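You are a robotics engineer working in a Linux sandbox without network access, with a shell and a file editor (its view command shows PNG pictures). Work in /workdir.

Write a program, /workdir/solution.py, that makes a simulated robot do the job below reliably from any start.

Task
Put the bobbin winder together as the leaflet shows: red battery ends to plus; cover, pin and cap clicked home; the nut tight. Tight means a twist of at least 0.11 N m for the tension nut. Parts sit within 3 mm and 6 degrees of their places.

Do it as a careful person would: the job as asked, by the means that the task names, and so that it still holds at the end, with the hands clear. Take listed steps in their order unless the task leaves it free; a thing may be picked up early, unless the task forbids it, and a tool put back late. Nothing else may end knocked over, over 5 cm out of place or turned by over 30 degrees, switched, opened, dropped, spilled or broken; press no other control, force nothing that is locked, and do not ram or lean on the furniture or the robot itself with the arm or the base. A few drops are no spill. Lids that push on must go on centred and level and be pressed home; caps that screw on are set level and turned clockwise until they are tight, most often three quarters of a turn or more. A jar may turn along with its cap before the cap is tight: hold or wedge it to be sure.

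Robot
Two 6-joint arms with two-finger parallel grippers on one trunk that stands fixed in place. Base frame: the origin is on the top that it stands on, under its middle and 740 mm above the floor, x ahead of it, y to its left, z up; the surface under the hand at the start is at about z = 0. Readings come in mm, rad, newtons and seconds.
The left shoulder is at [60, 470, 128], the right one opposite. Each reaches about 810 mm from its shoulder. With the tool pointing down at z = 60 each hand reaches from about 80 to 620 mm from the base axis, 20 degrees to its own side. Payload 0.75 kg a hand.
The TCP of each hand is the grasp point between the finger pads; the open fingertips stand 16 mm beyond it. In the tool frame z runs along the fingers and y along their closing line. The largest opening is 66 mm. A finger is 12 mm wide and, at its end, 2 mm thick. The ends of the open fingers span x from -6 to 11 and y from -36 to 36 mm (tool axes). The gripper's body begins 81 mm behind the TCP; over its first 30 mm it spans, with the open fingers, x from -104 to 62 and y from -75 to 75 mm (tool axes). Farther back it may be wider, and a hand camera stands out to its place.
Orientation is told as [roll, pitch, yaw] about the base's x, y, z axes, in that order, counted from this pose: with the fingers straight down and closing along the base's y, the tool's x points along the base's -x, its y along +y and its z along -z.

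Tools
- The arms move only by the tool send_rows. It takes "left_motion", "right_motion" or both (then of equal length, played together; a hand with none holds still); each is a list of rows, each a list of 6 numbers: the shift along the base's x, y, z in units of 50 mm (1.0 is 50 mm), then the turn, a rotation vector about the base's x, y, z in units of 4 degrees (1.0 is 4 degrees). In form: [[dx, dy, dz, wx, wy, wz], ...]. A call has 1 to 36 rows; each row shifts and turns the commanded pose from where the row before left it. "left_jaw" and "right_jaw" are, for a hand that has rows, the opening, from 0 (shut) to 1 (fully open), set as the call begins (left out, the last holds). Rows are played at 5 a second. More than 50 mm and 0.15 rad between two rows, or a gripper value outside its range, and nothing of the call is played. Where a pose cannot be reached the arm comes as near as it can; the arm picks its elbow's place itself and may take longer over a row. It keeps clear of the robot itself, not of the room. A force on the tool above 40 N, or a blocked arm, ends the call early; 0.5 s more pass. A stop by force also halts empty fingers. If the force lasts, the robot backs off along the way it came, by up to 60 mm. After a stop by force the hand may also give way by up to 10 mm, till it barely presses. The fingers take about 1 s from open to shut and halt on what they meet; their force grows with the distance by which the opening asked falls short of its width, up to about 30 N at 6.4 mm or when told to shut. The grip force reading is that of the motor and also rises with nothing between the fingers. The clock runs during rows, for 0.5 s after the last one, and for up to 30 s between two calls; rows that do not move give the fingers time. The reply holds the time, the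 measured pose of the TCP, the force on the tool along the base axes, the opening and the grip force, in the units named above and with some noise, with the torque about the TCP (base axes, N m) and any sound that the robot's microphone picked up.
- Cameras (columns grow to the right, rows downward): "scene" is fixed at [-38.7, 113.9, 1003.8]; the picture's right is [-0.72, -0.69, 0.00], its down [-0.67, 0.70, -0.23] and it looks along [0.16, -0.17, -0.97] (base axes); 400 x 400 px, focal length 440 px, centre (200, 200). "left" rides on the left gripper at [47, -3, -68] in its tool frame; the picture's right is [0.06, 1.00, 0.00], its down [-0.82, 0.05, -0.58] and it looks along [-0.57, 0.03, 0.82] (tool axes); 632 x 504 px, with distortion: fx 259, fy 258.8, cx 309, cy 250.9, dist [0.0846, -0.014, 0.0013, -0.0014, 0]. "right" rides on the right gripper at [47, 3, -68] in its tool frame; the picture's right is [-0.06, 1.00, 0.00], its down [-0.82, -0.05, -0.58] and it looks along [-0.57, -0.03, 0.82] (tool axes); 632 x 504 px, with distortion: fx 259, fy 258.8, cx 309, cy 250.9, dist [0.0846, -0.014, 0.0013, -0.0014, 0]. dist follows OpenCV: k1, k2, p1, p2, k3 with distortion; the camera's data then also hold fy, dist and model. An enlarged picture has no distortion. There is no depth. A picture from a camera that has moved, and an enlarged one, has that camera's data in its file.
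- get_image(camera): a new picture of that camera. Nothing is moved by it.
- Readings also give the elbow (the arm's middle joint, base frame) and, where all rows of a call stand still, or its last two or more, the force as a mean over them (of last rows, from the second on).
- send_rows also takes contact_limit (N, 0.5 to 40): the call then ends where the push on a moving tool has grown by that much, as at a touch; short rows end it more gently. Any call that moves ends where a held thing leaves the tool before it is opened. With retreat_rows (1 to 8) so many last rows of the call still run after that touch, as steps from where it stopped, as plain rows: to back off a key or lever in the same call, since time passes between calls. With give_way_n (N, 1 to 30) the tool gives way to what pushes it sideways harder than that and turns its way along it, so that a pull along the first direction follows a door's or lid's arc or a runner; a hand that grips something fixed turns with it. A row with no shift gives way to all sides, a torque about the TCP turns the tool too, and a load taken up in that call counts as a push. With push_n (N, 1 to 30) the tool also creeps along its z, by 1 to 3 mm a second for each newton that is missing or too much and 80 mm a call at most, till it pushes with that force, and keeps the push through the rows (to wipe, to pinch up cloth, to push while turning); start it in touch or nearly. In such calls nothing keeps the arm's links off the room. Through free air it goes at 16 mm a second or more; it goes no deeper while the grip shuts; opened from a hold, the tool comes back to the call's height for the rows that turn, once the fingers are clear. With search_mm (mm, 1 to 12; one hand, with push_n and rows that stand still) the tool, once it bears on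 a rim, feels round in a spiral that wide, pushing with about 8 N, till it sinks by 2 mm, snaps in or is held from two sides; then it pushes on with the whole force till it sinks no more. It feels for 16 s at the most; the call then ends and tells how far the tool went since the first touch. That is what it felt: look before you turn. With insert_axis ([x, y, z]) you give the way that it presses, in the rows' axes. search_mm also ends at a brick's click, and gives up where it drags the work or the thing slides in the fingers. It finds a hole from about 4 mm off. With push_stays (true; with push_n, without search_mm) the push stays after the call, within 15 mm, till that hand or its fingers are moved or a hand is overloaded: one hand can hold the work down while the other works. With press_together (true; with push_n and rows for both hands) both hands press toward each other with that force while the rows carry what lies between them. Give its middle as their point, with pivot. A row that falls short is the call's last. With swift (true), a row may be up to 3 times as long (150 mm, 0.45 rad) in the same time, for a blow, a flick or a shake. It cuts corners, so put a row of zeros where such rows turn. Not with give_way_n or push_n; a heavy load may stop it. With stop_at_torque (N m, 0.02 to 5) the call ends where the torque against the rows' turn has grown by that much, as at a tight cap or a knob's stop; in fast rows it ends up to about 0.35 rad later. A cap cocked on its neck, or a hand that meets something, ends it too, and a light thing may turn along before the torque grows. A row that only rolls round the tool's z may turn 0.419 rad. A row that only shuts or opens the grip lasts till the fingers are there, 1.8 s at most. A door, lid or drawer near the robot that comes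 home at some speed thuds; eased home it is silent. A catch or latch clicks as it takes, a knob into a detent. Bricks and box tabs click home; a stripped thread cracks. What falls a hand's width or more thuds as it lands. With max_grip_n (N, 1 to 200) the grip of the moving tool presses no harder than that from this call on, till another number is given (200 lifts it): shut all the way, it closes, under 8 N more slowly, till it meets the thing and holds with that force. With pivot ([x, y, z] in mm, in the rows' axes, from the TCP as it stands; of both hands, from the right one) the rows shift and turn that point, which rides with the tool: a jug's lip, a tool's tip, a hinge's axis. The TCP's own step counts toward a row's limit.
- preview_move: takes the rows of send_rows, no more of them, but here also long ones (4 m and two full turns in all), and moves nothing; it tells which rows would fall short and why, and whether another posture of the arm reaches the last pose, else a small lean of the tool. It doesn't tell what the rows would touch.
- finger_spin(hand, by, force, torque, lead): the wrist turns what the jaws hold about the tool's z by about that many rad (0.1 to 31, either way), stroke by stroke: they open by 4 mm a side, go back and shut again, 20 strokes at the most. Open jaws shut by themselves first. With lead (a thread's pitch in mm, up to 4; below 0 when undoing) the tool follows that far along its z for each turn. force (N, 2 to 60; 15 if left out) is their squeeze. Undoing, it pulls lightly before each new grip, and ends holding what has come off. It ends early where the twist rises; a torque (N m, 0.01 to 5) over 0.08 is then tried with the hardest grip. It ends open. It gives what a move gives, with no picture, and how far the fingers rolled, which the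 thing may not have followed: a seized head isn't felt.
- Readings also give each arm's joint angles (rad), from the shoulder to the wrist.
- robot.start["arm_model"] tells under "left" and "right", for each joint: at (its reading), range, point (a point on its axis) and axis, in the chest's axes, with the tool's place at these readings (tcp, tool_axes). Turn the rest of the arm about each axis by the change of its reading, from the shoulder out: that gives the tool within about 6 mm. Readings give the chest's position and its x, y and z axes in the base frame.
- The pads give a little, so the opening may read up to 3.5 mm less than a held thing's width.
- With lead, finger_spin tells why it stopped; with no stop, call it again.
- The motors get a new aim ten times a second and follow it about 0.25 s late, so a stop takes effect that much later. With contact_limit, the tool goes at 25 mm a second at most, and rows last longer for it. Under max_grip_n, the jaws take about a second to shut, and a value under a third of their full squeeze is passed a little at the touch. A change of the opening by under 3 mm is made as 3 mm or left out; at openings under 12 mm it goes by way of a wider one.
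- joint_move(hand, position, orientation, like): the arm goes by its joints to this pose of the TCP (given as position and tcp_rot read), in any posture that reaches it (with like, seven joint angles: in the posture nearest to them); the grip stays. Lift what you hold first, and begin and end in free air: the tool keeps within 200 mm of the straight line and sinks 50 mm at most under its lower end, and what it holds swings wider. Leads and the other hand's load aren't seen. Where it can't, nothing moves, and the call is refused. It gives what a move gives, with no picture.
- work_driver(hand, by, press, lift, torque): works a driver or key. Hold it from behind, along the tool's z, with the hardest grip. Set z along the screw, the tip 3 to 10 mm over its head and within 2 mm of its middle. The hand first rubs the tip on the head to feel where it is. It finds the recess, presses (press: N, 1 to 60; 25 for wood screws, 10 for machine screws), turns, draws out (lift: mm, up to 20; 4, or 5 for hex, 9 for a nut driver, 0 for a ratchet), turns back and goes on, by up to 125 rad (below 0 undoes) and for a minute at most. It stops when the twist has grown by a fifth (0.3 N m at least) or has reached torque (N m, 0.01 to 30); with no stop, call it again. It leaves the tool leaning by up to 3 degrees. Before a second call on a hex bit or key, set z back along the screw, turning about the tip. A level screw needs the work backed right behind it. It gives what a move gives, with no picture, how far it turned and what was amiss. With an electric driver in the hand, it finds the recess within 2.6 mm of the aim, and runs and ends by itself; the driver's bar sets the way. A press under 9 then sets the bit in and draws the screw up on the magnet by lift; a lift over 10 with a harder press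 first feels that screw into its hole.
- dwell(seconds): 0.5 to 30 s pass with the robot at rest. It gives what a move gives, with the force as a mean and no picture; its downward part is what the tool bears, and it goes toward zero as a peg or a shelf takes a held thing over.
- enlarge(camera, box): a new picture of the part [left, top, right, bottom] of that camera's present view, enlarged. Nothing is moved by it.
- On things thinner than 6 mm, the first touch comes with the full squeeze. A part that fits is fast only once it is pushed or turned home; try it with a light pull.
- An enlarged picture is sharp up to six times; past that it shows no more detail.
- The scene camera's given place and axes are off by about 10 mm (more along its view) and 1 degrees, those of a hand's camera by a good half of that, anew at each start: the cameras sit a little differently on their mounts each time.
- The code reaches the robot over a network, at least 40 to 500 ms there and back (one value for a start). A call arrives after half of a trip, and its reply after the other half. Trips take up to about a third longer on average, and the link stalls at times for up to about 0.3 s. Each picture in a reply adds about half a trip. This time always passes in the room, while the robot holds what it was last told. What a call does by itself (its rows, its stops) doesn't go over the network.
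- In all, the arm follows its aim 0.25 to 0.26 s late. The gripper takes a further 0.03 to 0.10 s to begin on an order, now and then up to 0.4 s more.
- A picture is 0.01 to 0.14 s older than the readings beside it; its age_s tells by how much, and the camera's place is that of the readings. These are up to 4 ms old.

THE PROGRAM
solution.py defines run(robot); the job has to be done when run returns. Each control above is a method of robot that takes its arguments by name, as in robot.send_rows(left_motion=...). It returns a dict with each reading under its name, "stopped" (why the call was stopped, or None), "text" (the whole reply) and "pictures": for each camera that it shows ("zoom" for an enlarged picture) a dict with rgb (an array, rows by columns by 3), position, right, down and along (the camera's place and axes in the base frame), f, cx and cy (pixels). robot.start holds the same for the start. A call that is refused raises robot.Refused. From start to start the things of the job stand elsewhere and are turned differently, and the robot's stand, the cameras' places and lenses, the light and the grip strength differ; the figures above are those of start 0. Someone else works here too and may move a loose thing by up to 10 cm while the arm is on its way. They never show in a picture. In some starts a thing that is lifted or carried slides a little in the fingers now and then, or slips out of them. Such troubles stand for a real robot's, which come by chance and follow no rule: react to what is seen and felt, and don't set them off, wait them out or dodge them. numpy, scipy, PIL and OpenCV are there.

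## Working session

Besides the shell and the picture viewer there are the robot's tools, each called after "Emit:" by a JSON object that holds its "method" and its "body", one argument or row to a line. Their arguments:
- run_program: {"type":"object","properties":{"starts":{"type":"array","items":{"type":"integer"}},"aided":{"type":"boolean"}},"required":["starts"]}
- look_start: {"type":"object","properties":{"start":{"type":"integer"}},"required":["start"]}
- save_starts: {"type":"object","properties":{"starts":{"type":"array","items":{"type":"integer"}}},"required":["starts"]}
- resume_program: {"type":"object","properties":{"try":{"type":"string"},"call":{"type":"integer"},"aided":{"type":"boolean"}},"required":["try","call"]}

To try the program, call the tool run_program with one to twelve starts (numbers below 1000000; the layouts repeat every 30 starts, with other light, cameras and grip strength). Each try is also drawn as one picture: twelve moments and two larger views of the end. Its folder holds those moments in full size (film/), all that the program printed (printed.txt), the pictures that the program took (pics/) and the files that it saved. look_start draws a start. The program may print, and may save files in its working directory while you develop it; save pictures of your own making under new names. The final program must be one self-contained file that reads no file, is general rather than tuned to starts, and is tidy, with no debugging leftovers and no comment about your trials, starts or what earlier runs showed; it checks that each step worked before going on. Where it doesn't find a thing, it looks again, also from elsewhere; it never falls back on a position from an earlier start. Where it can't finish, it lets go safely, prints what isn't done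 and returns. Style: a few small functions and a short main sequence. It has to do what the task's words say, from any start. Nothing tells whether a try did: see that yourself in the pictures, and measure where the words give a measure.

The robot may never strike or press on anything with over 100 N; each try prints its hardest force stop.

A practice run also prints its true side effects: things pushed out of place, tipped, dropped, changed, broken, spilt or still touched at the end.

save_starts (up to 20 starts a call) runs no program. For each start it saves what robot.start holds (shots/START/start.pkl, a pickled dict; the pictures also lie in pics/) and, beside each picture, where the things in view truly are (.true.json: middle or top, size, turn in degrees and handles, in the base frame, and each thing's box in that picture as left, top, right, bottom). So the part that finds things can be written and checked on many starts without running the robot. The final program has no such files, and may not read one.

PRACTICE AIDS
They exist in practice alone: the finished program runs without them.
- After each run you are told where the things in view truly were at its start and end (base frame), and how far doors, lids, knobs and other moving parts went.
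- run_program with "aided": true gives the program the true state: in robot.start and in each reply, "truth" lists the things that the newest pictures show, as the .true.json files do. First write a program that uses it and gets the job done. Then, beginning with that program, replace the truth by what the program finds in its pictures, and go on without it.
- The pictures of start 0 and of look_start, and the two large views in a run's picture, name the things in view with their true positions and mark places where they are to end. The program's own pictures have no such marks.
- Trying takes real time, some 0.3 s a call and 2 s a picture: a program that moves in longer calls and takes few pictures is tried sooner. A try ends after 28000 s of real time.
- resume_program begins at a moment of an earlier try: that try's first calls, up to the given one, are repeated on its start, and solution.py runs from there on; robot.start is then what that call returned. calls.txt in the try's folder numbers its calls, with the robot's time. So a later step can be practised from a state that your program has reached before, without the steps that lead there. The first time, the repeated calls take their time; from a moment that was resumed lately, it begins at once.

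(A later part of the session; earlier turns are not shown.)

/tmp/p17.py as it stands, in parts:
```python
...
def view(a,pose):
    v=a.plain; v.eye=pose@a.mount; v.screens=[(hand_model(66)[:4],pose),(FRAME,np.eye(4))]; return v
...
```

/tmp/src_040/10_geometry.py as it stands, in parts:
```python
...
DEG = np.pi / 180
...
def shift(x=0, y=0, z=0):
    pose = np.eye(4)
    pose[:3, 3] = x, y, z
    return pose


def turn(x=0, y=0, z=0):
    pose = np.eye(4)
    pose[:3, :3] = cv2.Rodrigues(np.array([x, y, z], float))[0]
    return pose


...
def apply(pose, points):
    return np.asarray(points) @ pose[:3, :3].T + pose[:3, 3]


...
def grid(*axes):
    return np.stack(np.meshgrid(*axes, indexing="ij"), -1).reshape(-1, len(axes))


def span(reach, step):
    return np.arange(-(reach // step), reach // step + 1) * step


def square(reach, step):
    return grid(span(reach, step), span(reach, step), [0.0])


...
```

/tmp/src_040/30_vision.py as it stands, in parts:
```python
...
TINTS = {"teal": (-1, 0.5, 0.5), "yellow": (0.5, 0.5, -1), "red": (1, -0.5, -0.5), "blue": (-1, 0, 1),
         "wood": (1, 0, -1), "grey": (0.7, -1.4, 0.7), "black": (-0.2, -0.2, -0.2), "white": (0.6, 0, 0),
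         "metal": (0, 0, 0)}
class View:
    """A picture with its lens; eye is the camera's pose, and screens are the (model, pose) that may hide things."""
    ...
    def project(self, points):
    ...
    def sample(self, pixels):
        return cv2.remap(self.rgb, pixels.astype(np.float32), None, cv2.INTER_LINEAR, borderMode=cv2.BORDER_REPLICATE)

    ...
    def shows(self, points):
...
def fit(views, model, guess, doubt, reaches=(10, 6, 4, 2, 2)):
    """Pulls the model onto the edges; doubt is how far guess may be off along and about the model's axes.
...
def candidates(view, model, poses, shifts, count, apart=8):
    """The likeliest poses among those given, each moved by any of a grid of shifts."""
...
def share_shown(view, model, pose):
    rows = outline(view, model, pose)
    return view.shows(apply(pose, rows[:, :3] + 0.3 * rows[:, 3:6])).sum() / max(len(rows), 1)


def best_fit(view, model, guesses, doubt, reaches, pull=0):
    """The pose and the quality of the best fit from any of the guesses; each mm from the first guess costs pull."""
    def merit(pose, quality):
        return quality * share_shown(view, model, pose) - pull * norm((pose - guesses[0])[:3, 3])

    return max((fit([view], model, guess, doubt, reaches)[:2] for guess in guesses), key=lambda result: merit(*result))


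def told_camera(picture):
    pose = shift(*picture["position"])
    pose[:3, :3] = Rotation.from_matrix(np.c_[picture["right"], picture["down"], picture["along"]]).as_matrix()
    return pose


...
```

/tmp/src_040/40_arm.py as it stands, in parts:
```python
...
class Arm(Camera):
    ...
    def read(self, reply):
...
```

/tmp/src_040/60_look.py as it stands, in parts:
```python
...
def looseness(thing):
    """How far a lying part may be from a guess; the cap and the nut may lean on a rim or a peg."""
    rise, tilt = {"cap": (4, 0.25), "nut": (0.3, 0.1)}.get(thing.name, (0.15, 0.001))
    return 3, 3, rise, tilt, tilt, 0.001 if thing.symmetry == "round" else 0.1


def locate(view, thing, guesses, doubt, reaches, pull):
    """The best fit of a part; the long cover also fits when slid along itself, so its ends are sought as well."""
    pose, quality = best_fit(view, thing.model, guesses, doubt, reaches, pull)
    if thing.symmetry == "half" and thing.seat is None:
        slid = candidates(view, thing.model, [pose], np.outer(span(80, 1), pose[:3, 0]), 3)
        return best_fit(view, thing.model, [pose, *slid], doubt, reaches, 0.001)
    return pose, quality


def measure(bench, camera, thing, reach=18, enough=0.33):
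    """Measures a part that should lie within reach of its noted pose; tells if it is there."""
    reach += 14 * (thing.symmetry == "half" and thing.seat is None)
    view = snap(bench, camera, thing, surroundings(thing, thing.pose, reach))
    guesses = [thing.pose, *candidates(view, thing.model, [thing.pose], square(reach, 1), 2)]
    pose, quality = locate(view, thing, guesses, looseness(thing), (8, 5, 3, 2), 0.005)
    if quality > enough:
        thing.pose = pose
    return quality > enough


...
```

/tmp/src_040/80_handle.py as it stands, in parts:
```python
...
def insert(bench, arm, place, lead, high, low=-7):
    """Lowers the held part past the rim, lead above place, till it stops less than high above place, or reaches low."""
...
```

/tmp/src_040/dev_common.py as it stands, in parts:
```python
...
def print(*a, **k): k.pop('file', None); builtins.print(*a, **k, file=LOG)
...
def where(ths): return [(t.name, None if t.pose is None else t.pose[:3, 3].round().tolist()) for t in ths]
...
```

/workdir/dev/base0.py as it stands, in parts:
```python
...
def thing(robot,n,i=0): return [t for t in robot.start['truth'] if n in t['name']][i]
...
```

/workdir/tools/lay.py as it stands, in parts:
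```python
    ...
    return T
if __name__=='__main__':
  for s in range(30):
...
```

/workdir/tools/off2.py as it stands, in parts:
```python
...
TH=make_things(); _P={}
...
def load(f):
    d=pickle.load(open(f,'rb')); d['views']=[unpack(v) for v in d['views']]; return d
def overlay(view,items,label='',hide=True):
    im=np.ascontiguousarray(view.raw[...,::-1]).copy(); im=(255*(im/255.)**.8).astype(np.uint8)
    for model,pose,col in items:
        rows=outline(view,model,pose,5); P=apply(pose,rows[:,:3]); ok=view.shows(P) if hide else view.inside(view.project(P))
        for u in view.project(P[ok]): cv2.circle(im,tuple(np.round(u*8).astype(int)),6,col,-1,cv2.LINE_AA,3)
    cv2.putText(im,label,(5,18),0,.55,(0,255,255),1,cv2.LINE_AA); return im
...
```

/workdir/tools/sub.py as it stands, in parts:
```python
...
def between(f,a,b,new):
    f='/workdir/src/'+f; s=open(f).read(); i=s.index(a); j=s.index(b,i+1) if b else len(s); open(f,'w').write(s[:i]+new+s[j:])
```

View /workdir/runs/043_start139/film.png

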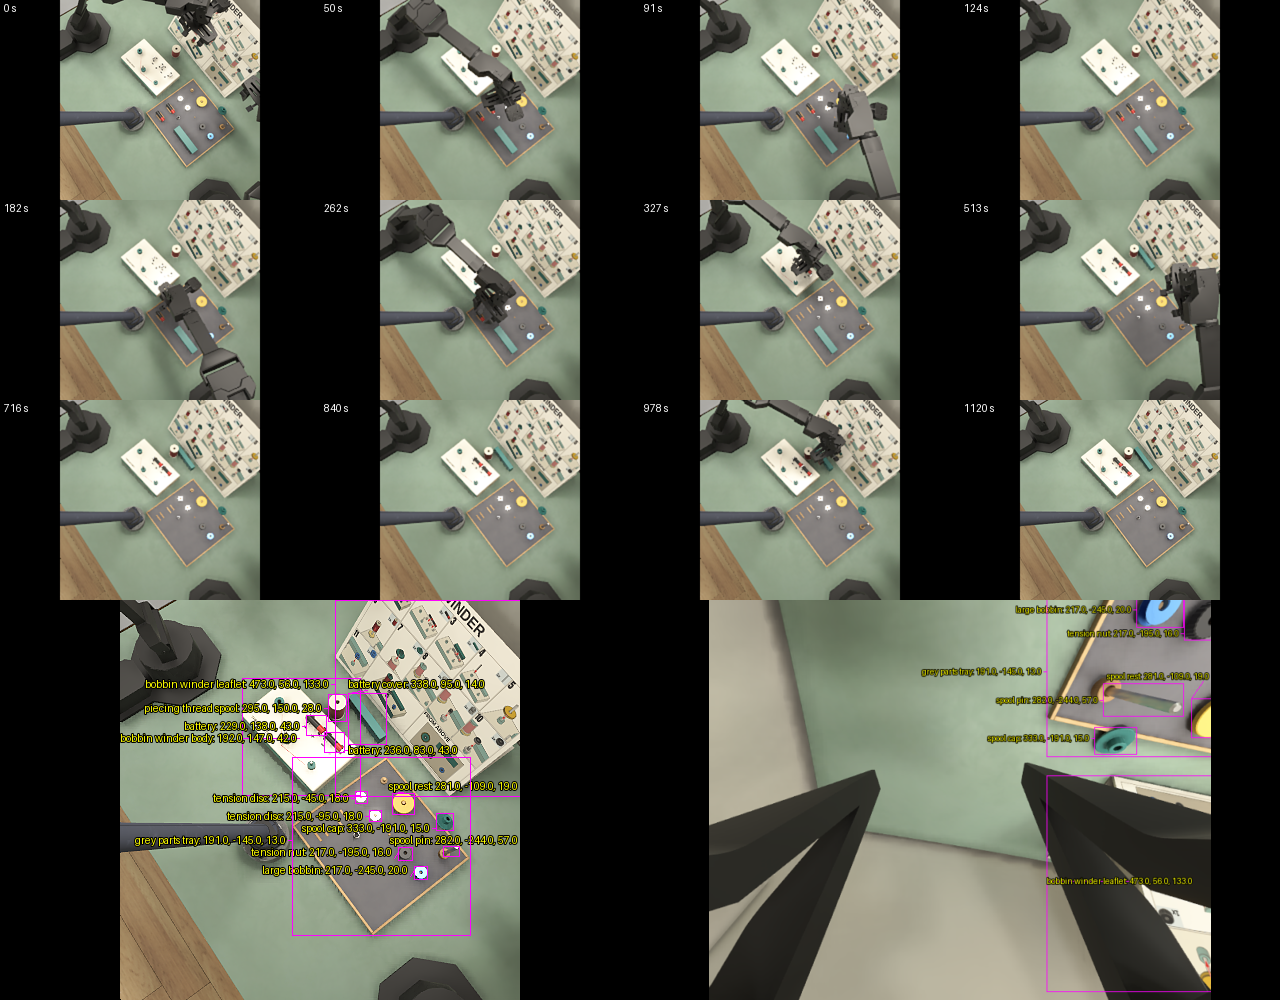

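```bash
cd /workdir && ls runs/043_start139/pics | grep png | tr '\n' ' ' | fold -w 200 | sed -n 1,9p; cat runs/043_start139/pics/$(ls runs/043_start139/pics | grep json | sed -n 70p)
```

```text
000_left.png 000_right.png 000_scene.png 004_right.png 005_zoom.png 010_left.png 011_zoom.png 012_scene.png 016_left.png 019_left.png 023_left.png 026_left.png 030_left.png 034_left.png 041_right.png 
044_right.png 048_right.png 052_right.png 056_right.png 060_right.png 064_zoom.png 065_scene.png 066_zoom.png 068_zoom.png 069_zoom.png 070_zoom.png 071_zoom.png 072_zoom.png 073_zoom.png 074_zoom.png
 075_zoom.png 076_zoom.png 077_zoom.png 078_zoom.png 079_zoom.png 080_zoom.png 082_zoom.png 083_zoom.png 084_zoom.png 086_zoom.png 087_zoom.png 088_zoom.png 090_zoom.png 091_zoom.png 092_zoom.png 094_
zoom.png 095_zoom.png 096_zoom.png 097_zoom.png 099_zoom.png 100_zoom.png 101_zoom.png 102_zoom.png 104_zoom.png 105_zoom.png 106_zoom.png 107_zoom.png 108_zoom.png 111_zoom.png 118_zoom.png 128_zoom.
png 142_zoom.png 155_zoom.png 157_left.png 158_zoom.png 174_zoom.png 178_zoom.png 188_zoom.png 199_zoom.png 210_zoom.png 212_left.png 213_zoom.png 235_zoom.png 241_zoom.png 242_zoom.png 247_zoom.png 2
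59_zoom.png 275_zoom.png 279_zoom.png 291_zoom.png 292_zoom.png 293_zoom.png 294_zoom.png 295_zoom.png 296_zoom.png 297_zoom.png 298_zoom.png 299_zoom.png 300_zoom.png 301_zoom.png 302_zoom.png 303_zo
om.png 304_zoom.png 305_zoom.png 306_zoom.png 307_zoom.png 308_zoom.png 309_zoom.png 310_zoom.png 314_zoom.png 315_zoom.png 316_zoom.png 317_zoom.png 318_zoom.png 319_zoom.png 320_zoom.png 321_zoom.pn
g 322_zoom.png 323_zoom.png 324_zoom.png 325_zoom.png 326_zoom.png 327_zoom.png 328_zoom.png 331_zoom.png 332_zoom.png 333_zoom.png 334_zoom.png 335_zoom.png 336_zoom.png 337_zoom.png 338_zoom.png 339
_zoom.png 341_zoom.png 344_zoom.png 345_zoom.png 346_zoom.png 347_zoom.png 348_zoom.png 349_zoom.png 350_zoom.png 351_zoom.png 352_zoom.png 353_zoom.png 354_zoom.png 355_zoom.png 356_zoom.png 357_zoom
{"position": [228.8, 128.5, 178.7], "right": [0.98, 0.1939, -0.0449], "down": [0.1841, -0.7969, 0.5754], "along": [0.0757, -0.5722, -0.8166], "f": 415.0, "cx": 307.8, "cy": 319.7, "age_s": 0.122}
```

```bash
cd /workdir && cat > /tmp/mont.py <<'EOF'
import sys, cv2, numpy as np, glob
d, out, cols, w = sys.argv[1], sys.argv[2], int(sys.argv[3]), int(sys.argv[4])
ims = []
for n in sys.argv[5:]:
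    f = glob.glob(f'{d}/{n}*.png')[0]; im = cv2.imread(f); s = w / max(im.shape[:2]); im = cv2.resize(im, None, fx=s, fy=s, interpolation=cv2.INTER_AREA)
    t = np.zeros((w, w, 3), np.uint8); t[:im.shape[0], :im.shape[1]] = im; cv2.putText(t, n, (4, 16), 0, .55, (0, 255, 255), 1, cv2.LINE_AA); ims.append(t)
while len(ims) % cols: ims.append(np.zeros_like(ims[0]))
cv2.imwrite(out, np.vstack([np.hstack(ims[i:i + cols]) for i in range(0, len(ims), cols)]))
EOF
python /tmp/mont.py runs/043_start139/pics /tmp/m1.png 4 380 241 242 247 259 275 279 291 292
```

```text
(no output)
```

View /tmp/m1.png

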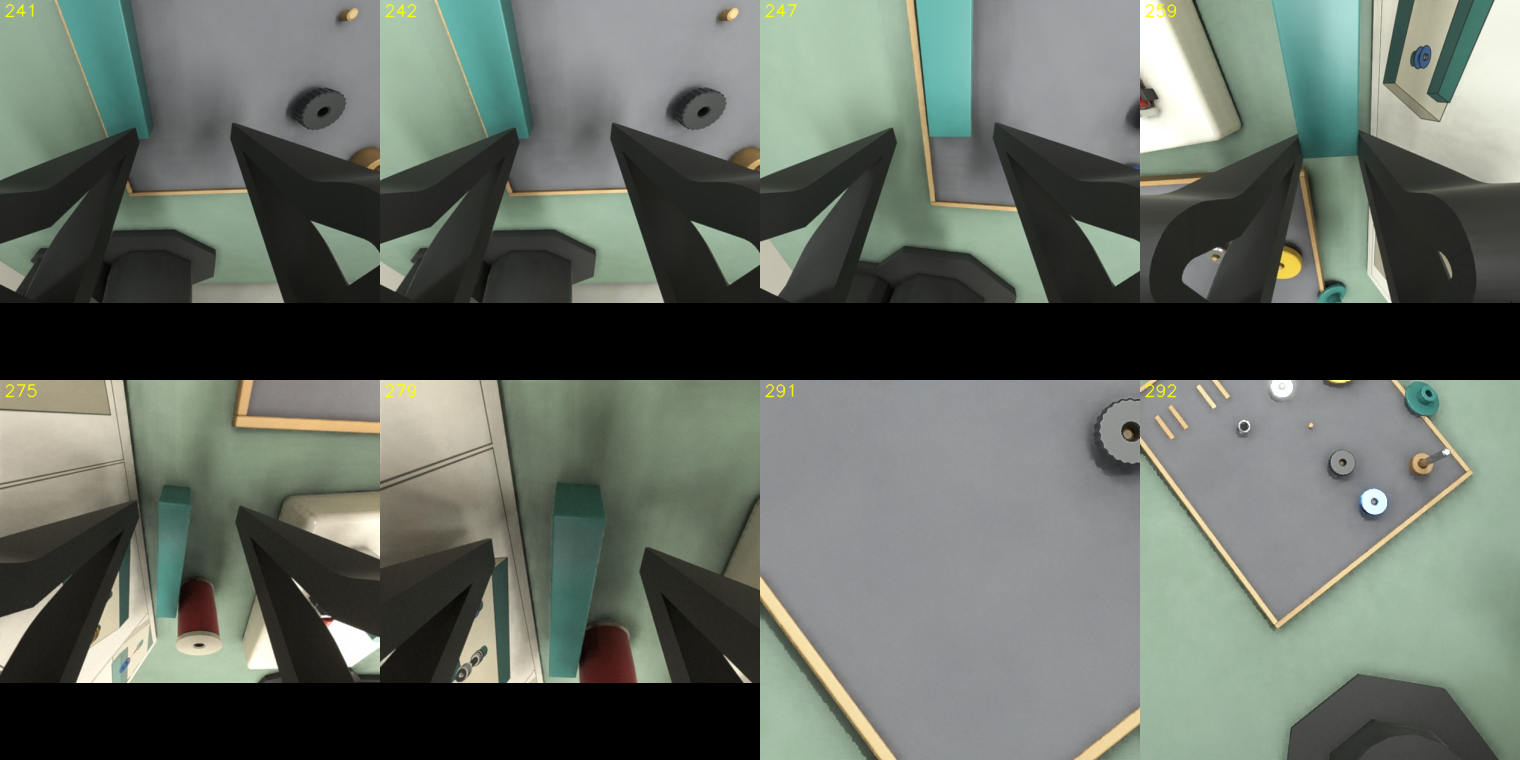

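```bash
cd /workdir && python /tmp/mont.py runs/043_start139/film /tmp/m2.png 3 500 03_ 06_ 07_ && python /tmp/mont.py runs/043_start139/pics /tmp/m3.png 8 200 $(ls runs/043_start139/pics | grep png | awk -F_ '$1>=66 && $1<=108 {print $1}') && for n in 247 259 275; do cat runs/043_start139/pics/${n}_zoom.json; echo; done
```

```text
{"position": [102.2, -171.0, 136.6], "right": [0.9794, -0.0777, -0.1863], "down": [0.0039, -0.9155, 0.4024], "along": [-0.2019, -0.3949, -0.8963], "f": 274.9, "cx": 312.4, "cy": 251.8, "age_s": 0.107}
{"position": [352.6, 60.6, 145.9], "right": [0.9955, -0.0796, -0.052], "down": [-0.0539, -0.923, 0.3811], "along": [-0.0783, -0.3766, -0.9231], "f": 288.0, "cx": 322.6, "cy": 263.8, "age_s": 0.108}
{"position": [350.0, -4.7, 123.4], "right": [-0.995, -0.074, 0.0671], "down": [-0.0258, 0.8392, 0.5432], "along": [-0.0965, 0.5387, -0.8369], "f": 274.9, "cx": 312.4, "cy": 251.8, "age_s": 0.102}
```

View /tmp/m2.png

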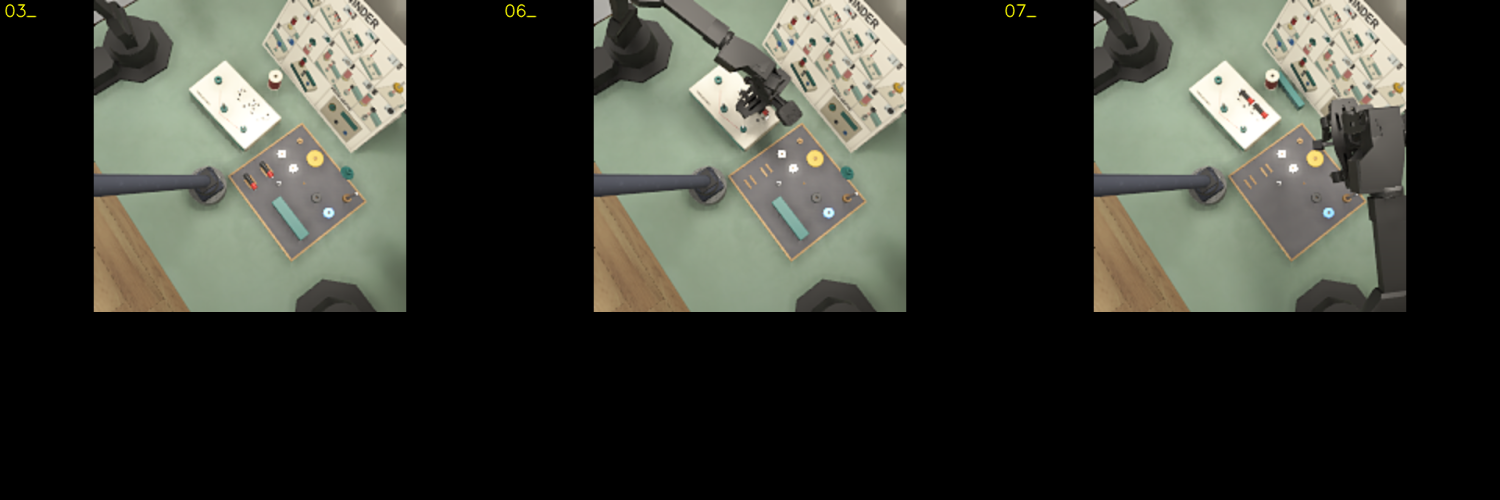

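View /tmp/m3.png

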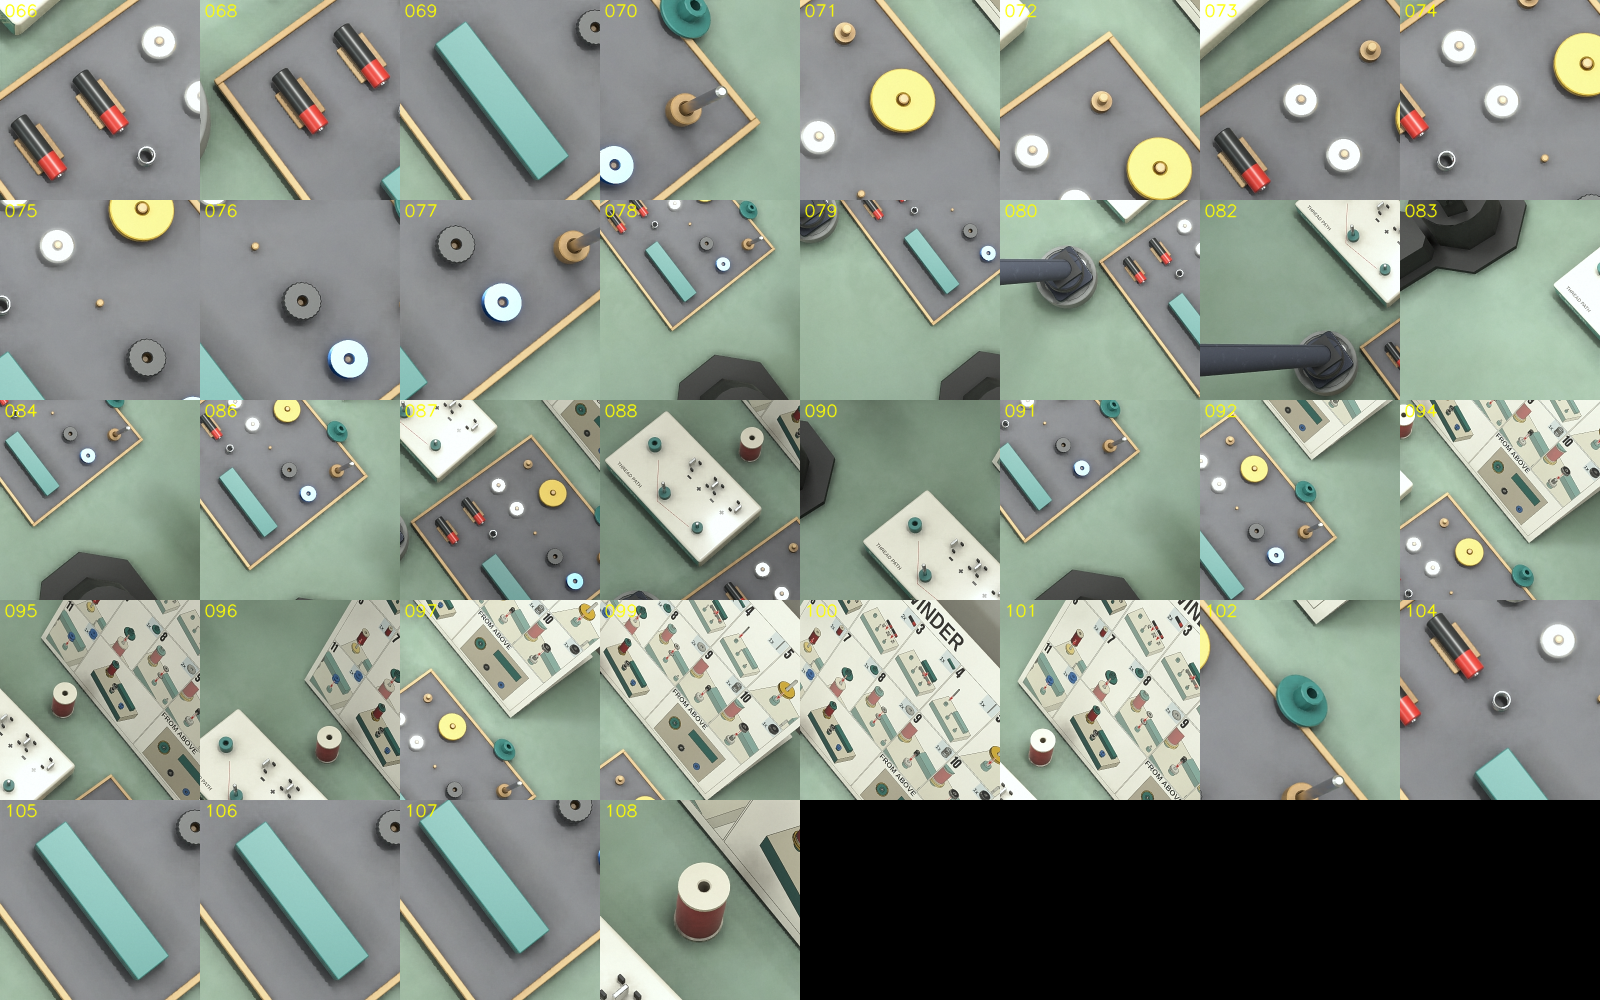

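```bash
cd /workdir && grep -h -B3 -E "! .*(force|N\b)" runs/0{29,30,31,32,33,36,40,42}_start*/log.txt | grep -v -E "torque|snap'\]" | cut -c1-210 | tail -24; cat tools/off3.py | cut -c1-200; cat tools/off2.py | cut -c1-200 | head -30
```

```text
--
-- advance cap call 485 t=806
SETBACK the cap cannot be gripped where it seems to be
Trying again: the cap cannot be gripped where it seems to be.
    ! r 822 486 ['hardest press of base, trunk or arm so far: 47 N']
    ! r 823 487 ['hardest press of base, trunk or arm so far: 47 N']
  [071] measure r cap q=0.12 s=1.0 at (273.4,-29.3,16.6) tilt 1.7 d=(-5.2,-3.2,1.6,-1.2,-1.3,0)
  [072] measure r cap q=0.78 s=1.0 at (-23.5,-95.3,0.3) tilt 1.5 d=(-0.7,0.2,-0.5,0.4,0.4,0)
search_small right [('cap', [-24.0, -95.0, 0.0])] t=823 cpu=115 call=505
    ! r 836 506 ['hardest press of base, trunk or arm so far: 47 N']
    ! r 837 507 ['hardest press of base, trunk or arm so far: 47 N']
--
    press [ 0.43 -1.15  0.45] [-1.1, 0.8, 13.4]
    press [ 0.77 -1.4  -0.42] [-1.1, 0.4, 16.4]
    ! l 573 362 ['stopped in row 2 (left hand): the force on the tool passed its limit at 40 N (the readings are from after the stop); the commanded pose is now the measured one']
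--
    press [ 0.16 -0.03 -0.68] [-1.8, 5.7, 22.5]
    press [-0.14 -0.06 -0.56] [-2.5, 5.7, 21.8]
    press [ 0.07 -0.27 -0.71] [-3.8, 10.2, 30.4]
    ! l 624 297 ['stopped in row 1 (left hand): the force on the tool passed its limit at 42 N (the readings are from after the stop); the commanded pose is now the measured one']
--
    press [-0.12 -1.42  1.38] [-0.4, 0.7, 17.1]
    press [-0.35 -1.12  0.49] [-1.1, 0.0, 31.1]
    ! l 486 278 ['stopped in row 2 (left hand): the force on the tool passed its limit at 40 N (the readings are from after the stop); the commanded pose is now the measured one']
exec(open('/workdir/tools/off2.py').read())
import time
def restore(bench, path):
    s = pickle.load(open(path, 'rb')); bench.scene.plain.eye = s['eye']; vars(bench).update(s['extra'])
    for n, (p, seat) in s['things'].items(): bench.things[n].pose, bench.things[n].seat = p, seat
    for a, v in zip((bench.left, bench.right), s['arms']):
        a.errors, a.mount, a.told_mount, a.aim, a.joints, h, a.grip, a.tries = v; a.held = h and bench.things[h]
def bench_at(path):
    class R: start=pickle.load(open('/workdir/shots/26/start.pkl','rb')); Refused=KeyError
    b=Bench(R); restore(b,'/workdir/runs/'+path+'.pkl'); return b
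def show(th,p):
    if p is None or p.approach is None: return None
    T=th.pose@p.approach; return p.arm.name,round(p.cost,1),T[:3,3].round(),T[:3,2],round(p.opening),p.arm.solve(T)
"""offline helpers: loads the core source and saved fits"""
import glob,pickle,sys,numpy as np,cv2
src=''.join(open(f).read() for f in sorted(glob.glob('/workdir/src/[0-9]*.py')))
exec(src,globals())
np.set_printoptions(precision=2,suppress=True,linewidth=200)
TH=make_things(); _P={}
def piece(c,k):
    key=(c,k.tobytes())
    if key not in _P: _P[key]=Piece(c,k)
    return _P[key]
def unpack(d):
    v=View.__new__(View); v.raw=cv2.imdecode(d['png'],1); v.rgb=cv2.GaussianBlur(v.raw.astype(np.float32),(0,0),0.6)
    v.size=np.array(v.raw.shape[1::-1]); v.focal,v.centre,v.distortion,v.eye,v.joints=d['focal'],d['centre'],d['dist'],d['eye'],d['joints']
    v.screens=[([piece(c,k) for c,k in m],p) for m,p in d['screens']]; return v
def load(f):
    d=pickle.load(open(f,'rb')); d['views']=[unpack(v) for v in d['views']]; return d
def overlay(view,items,label='',hide=True):
    im=np.ascontiguousarray(view.raw[...,::-1]).copy(); im=(255*(im/255.)**.8).astype(np.uint8)
    for model,pose,col in items:
        rows=outline(view,model,pose,5); P=apply(pose,rows[:,:3]); ok=view.shows(P) if hide else view.inside(view.project(P))
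        for u in view.project(P[ok]): cv2.circle(im,tuple(np.round(u*8).astype(int)),6,col,-1,cv2.LINE_AA,3)
    cv2.putText(im,label,(5,18),0,.55,(0,255,255),1,cv2.LINE_AA); return im
sys.path.insert(0,'/workdir/tools'); from mont import mont
```

```bash
cd /workdir && grep -l "hardest press" runs/0*_start*/log.txt; cat > /tmp/cov.py <<'EOF'
exec(open('/workdir/tools/off2.py').read())
import json
cover = TH['cover']
def told_view(n):
    j = json.load(open(f'/workdir/runs/043_start139/pics/{n}_zoom.json')); j['rgb'] = cv2.imread(f'/workdir/runs/043_start139/pics/{n}_zoom.png')[..., ::-1]
    v = View(j); v.raw = j['rgb']; v.eye = told_camera(j); return v
def profile(view, pose):
    s = span(150, 1.0)
    P = apply(pose, grid(s, (-7, 0, 7), [cover.height]))
    t = (np.log(view.sample(view.project(P)[None])[0] + 12) @ TINTS['teal']).reshape(len(s), -1)
    return s, np.median(t, 1), view.shows(P).reshape(len(s), -1).all(1)
if __name__ == '__main__':
    ims = []
    for n, g in ((247, shift(80, -250, 8) @ turn(z=-89 * DEG)), (259, shift(345, 33, 40) @ turn(z=-90 * DEG))):
        v = told_view(n)
        gs = candidates(v, cover.model, [g @ turn(z=a * DEG) for a in span(9, 3)], square(25, 1), 4)
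        p, q = best_fit(v, cover.model, gs, (3, 3, 3, .02, .02, .1), (8, 5, 3, 2))
        p2, q2 = locate(v, cover, [p], (3, 3, .15, .001, .001, .1), (8, 5, 3, 2), 0.005)
        print(n, p[:3, 3], q, share_shown(v, cover.model, p), '->', p2[:3, 3], q2, share_shown(v, cover.model, p2))
        for d in range(-80, 81, 10):
            pp, qq, _ = fit([v], cover.model, p @ shift(d), (.3, 3, .15, .001, .001, .1), (5, 3, 2)); print(f'  {d}:{qq:.2f}*{share_shown(v, cover.model, pp):.2f}', end='')
        s, t, ok = profile(v, p2); print(); print(np.where(ok, t, np.nan)[::8])
        ims.append(overlay(v, [(cover.model, p, (0, 0, 255)), (cover.model, p2, (255, 0, 255))], str(n)))
    cv2.imwrite('/tmp/m1.png', np.hstack(ims))
EOF
python /tmp/cov.py
```

```text
runs/031_start76/log.txt
247 [  78.97 -225.34    8.14] 0.3312487581606816 1.0 -> [  79.4  -204.06    8.16] 0.45816354852919333 1.0
  -80:0.72*0.60  -70:0.54*0.66  -60:0.50*0.72  -50:0.50*0.77  -40:0.47*0.84  -30:0.41*0.97  -20:0.37*1.00  -10:0.38*1.00  0:0.33*1.00  10:0.28*1.00  20:0.23*1.00  30:0.17*1.00  40:0.09*1.00  50:0.06*1.00  60:0.08*1.00  70:0.06*1.00  80:0.04*1.00
[  nan   nan   nan   nan   nan   nan   nan   nan   nan   nan  0.45  0.46  0.46  0.46  0.46  0.48  0.51  0.52  0.54  0.54  0.02  0.01  0.01  0.01  0.01  0.01  0.02 -0.32  0.08  0.07  0.08  0.08  0.08
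  0.08  0.08  0.02 -0.01 -0.01]
259 [342.68  43.03  43.51] 0.3725650968066387 0.7931034482758621 -> [342.69  43.03  43.53] 0.37652832402055747 0.7931034482758621
  -80:0.28*0.34  -70:0.33*0.40  -60:0.36*0.46  -50:0.37*0.52  -40:0.37*0.57  -30:0.34*0.63  -20:0.39*0.67  -10:0.37*0.74  0:0.38*0.79  10:0.33*0.85  20:0.27*1.00  30:0.24*1.00  40:0.22*1.00  50:0.28*1.00  60:0.30*1.00  70:0.29*1.00  80:0.33*0.89
[ nan  nan  nan  nan  nan  nan  nan  nan  nan  nan  nan  nan  nan 0.3  0.35 0.4  0.42 0.46 0.52 0.57 0.54 0.07 0.07 0.07 0.07 0.07 0.07 0.08 0.08 0.08 0.08 0.08 0.08 0.09 0.09 0.09  nan  nan]
```

View /tmp/m1.png

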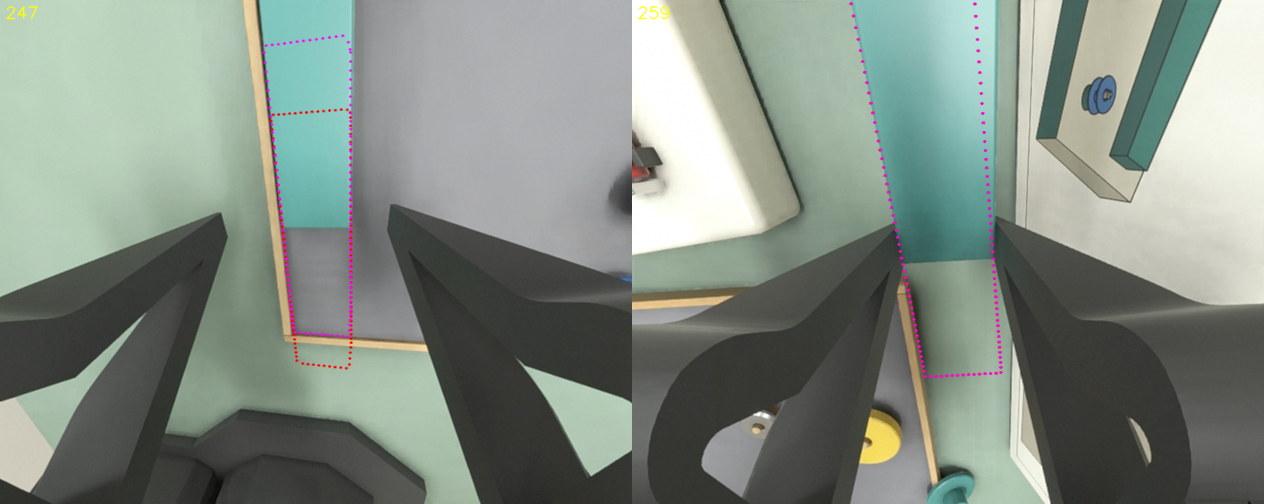

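```bash
cd /workdir && cat tools/sub.py && python - <<'EOF'
import sys; sys.path.insert(0, 'tools')
from sub import *
between('60_look.py', 'def locate(', 'def measure(', '''def along_teal(view, cover, pose):
    """The pose slid lengthwise so that the cover's top lies on the teal stretch that the picture shows there."""
    half, slides = int(cover.corners[:, 0].max()), span(90, 1)
    line = apply(pose, grid(span(90 + half, 1), [0], [cover.height]))
    tint, usual = (np.log(rgb + 12) @ TINTS["teal"] for rgb in (view.sample(view.project(line)[None])[0], view.rgb))
    shown = view.shows(line)
    middling = (np.percentile(usual, 65) + np.sort(np.where(shown, tint, -1))[-20]) / 2
    scores = np.convolve(np.sign(tint - middling) * shown, np.ones(2 * half + 1), "valid")
    return pose @ shift(slides[(scores - 0.05 * np.abs(slides)).argmax()])


def locate(view, thing, guesses, doubt, reaches, pull):
    """The best fit of a part; the long cover's edges also fit when it is slid along itself, so its colour decides."""
    pose, quality = best_fit(view, thing.model, guesses, doubt, reaches, pull)
    if thing.symmetry == "half" and thing.seat is None:
        pose = along_teal(view, thing, pose)
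        slid = candidates(view, thing.model, [pose], np.outer(span(16, 1), pose[:3, 0]), 2)
        return best_fit(view, thing.model, [pose, *slid], doubt, reaches, 0.001)
    return pose, quality


''')
EOF
grep -n -A22 "^def along_teal" src/60_look.py | tail -14; python /tmp/cov.py | grep -E "^2"
cat > /tmp/cov2.py <<'EOF'
exec(open('/workdir/tools/off2.py').read())
import re, os
cover = TH['cover']; n = 0; bad = []
logs = sorted(glob.glob('/workdir/runs/03[1-7]_start*/log.txt') + glob.glob('/workdir/runs/04[02]_start*/log.txt'))[int(sys.argv[1])::2]
for log in logs:
    for k, kind, cam, q in re.findall(r'\[(\d+)\] (measure|measure_held) (\w) cover q=([\d.]+)', open(log).read()):
        f = os.path.dirname(log) + f'/f{k}.pkl'; d = load(f); v = d['views'][-1]
        if d['q'] < 0.3 or (kind == 'measure' and d['pose'][2, 3] > 30): continue
        doubt, reaches = ((2, 2, 2, .01, .04, .005), (7, 5, 3, 2)) if kind == 'measure_held' else (looseness(cover), (8, 5, 3, 2))
        out = []
        for s in 0, (45, -45)[n % 2]:
            p, qq = locate(v, cover, [d['pose'] @ shift(s)], doubt, reaches, 0.005)
            out.append(((inv(d['pose']) @ p)[:3, 3], qq, p))
        n += 1
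        if max(norm(o[0]) for o in out) > 2.5:
            print(f[14:], kind, cam, f"q={d['q']:.2f}", *[f'{o[0].round(1)} q={o[1]:.2f}' for o in out], flush=True)
            cv2.imwrite(f'/tmp/cv_{sys.argv[1]}_{len(bad):02d}.png', overlay(v, [(cover.model, d['pose'], (0, 0, 255)), (cover.model, out[1][2], (0, 255, 255)), (cover.model, out[0][2], (255, 0, 255))], f[14:])); bad.append(f)
print(n, 'checked', len(bad), 'differ')
EOF
rm -f /tmp/cv_*.png; export OMP_NUM_THREADS=1 OPENBLAS_NUM_THREADS=1; (timeout 500 python /tmp/cov2.py 0 > /tmp/c0.txt 2>&1 &); timeout 500 python /tmp/cov2.py 1 > /tmp/c1.txt 2>&1; sleep 15; cat /tmp/c0.txt /tmp/c1.txt
```

```text
def sub(f,a,b,n=1):
    f='/workdir/src/'+f; s=open(f).read(); assert a in s,(f,a); open(f,'w').write(s.replace(a,b) if n==0 else s.replace(a,b,n))
def between(f,a,b,new):
    f='/workdir/src/'+f; s=open(f).read(); i=s.index(a); j=s.index(b,i+1) if b else len(s); open(f,'w').write(s[:i]+new+s[j:])
33-
34-
35-def locate(view, thing, guesses, doubt, reaches, pull):
36-    """The best fit of a part; the long cover's edges also fit when it is slid along itself, so its colour decides."""
37-    pose, quality = best_fit(view, thing.model, guesses, doubt, reaches, pull)
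38-    if thing.symmetry == "half" and thing.seat is None:
39-        pose = along_teal(view, thing, pose)
40-        slid = candidates(view, thing.model, [pose], np.outer(span(16, 1), pose[:3, 0]), 2)
41-        return best_fit(view, thing.model, [pose, *slid], doubt, reaches, 0.001)
42-    return pose, quality
43-
44-
45-def measure(bench, camera, thing, reach=18, enough=0.33):
46-    """Measures a part that should lie within reach of its noted pose; tells if it is there."""
247 [  78.97 -225.34    8.14] 0.3312487581606816 1.0 -> [  80.72 -146.51    8.23] 0.7130362161501538 0.5958904109589042
259 [342.68  43.03  43.51] 0.3725650968066387 0.7931034482758621 -> [341.01  88.78  43.41] 0.5976333297213698 0.5380116959064327
031_start116/f048.pkl measure_held r q=0.56 [ 0.3 -0.5  1.3] q=0.56 [56.  0.  0.] q=0.20
032_start106/f045.pkl measure_held r q=0.75 [ 0.2 -0.   0. ] q=0.74 [-15.2  -0.    0. ] q=0.75
032_start63/f045.pkl measure_held r q=0.75 [-45.   0.  -0.] q=0.55 [-45.  -0.  -0.] q=0.55
032_start71/f018.pkl measure s q=0.40 [-30.1   0.   -0. ] q=0.62 [-30.1  -0.   -0. ] q=0.63
032_start71/f047.pkl measure l q=0.69 [-0.  -0.   0.2] q=0.69 [-13.4  -0.1   0.1] q=0.67
033_start102/f045.pkl measure_held r q=0.80 [-24.   0.  -0.] q=0.65 [-24.1  -0.   -0. ] q=0.67
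033_start84/f018.pkl measure s q=0.99 [ 0.  0. -0.] q=0.99 [-6.5  0.  -0. ] q=0.65
036_start104/f045.pkl measure_held r q=0.80 [-9.2  0.  -0. ] q=0.92 [-9.3  0.   0. ] q=0.92
036_start94/f044.pkl measure_held r q=0.93 [-15.  -0.   0.] q=0.79 [-15.  -0.   0.] q=0.79
036_start98/f018.pkl measure s q=0.71 [ 0.1  0.  -0. ] q=0.70 [-33.1  -0.9   0. ] q=0.25
042_start127/f060.pkl measure_held r q=0.83 [-20.9   0.   -0.1] q=0.74 [-23.8  -0.   -0.1] q=0.74
187 checked 11 differ
031_start86/f068.pkl measure_held r q=0.58 [-0.  -0.1  0. ] q=0.59 [48.6  0.4 -1.3] q=0.18
032_start70/f040.pkl measure r q=0.88 [-4.   0.   0.1] q=0.90 [-0.1  0.   0.1] q=0.89
032_start75/f045.pkl measure_held r q=0.70 [-78.    0.1   0.3] q=0.67 [0. 0. 0.] q=0.70
033_start103/f048.pkl measure_held r q=0.77 [-43.3   0.   -0. ] q=0.64 [-43.2   0.   -0. ] q=0.63
033_start78/f043.pkl measure_held r q=0.75 [-10.  -0.  -0.] q=0.66 [-11.9  -0.    0. ] q=0.66
033_start78/f044.pkl measure l q=0.36 [46.  0.  0.] q=0.18 [46.  0.  0.] q=0.18
033_start87/f045.pkl measure_held r q=0.77 [-32.   0.  -0.] q=0.64 [-12.4   0.   -0. ] q=0.70
036_start101/f042.pkl measure_held r q=0.79 [-4.5  0.   0. ] q=0.71 [-0.  0.  0.] q=0.80
036_start93/f045.pkl measure_held r q=0.83 [-41.9  -0.   -0.1] q=0.60 [-41.8   0.   -0.1] q=0.60
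037_start98/f018.pkl measure s q=0.94 [-30.    0.5   0. ] q=0.44 [-29.4   0.5  -0. ] q=0.42
040_start88/f040.pkl measure_held r q=0.61 [-40.  -0.   0.] q=0.59 [-32.2   0.   -0. ] q=0.61
042_start130/f040.pkl measure_held r q=0.73 [-45.3   0.    0. ] q=0.63 [-33.4  -0.    0. ] q=0.63
197 checked 12 differ
```

```bash
cd /tmp && python /tmp/mont.py /tmp /tmp/m1.png 6 320 $(ls cv_*.png | sed 's/.png//')
```

```text
(no output)
```

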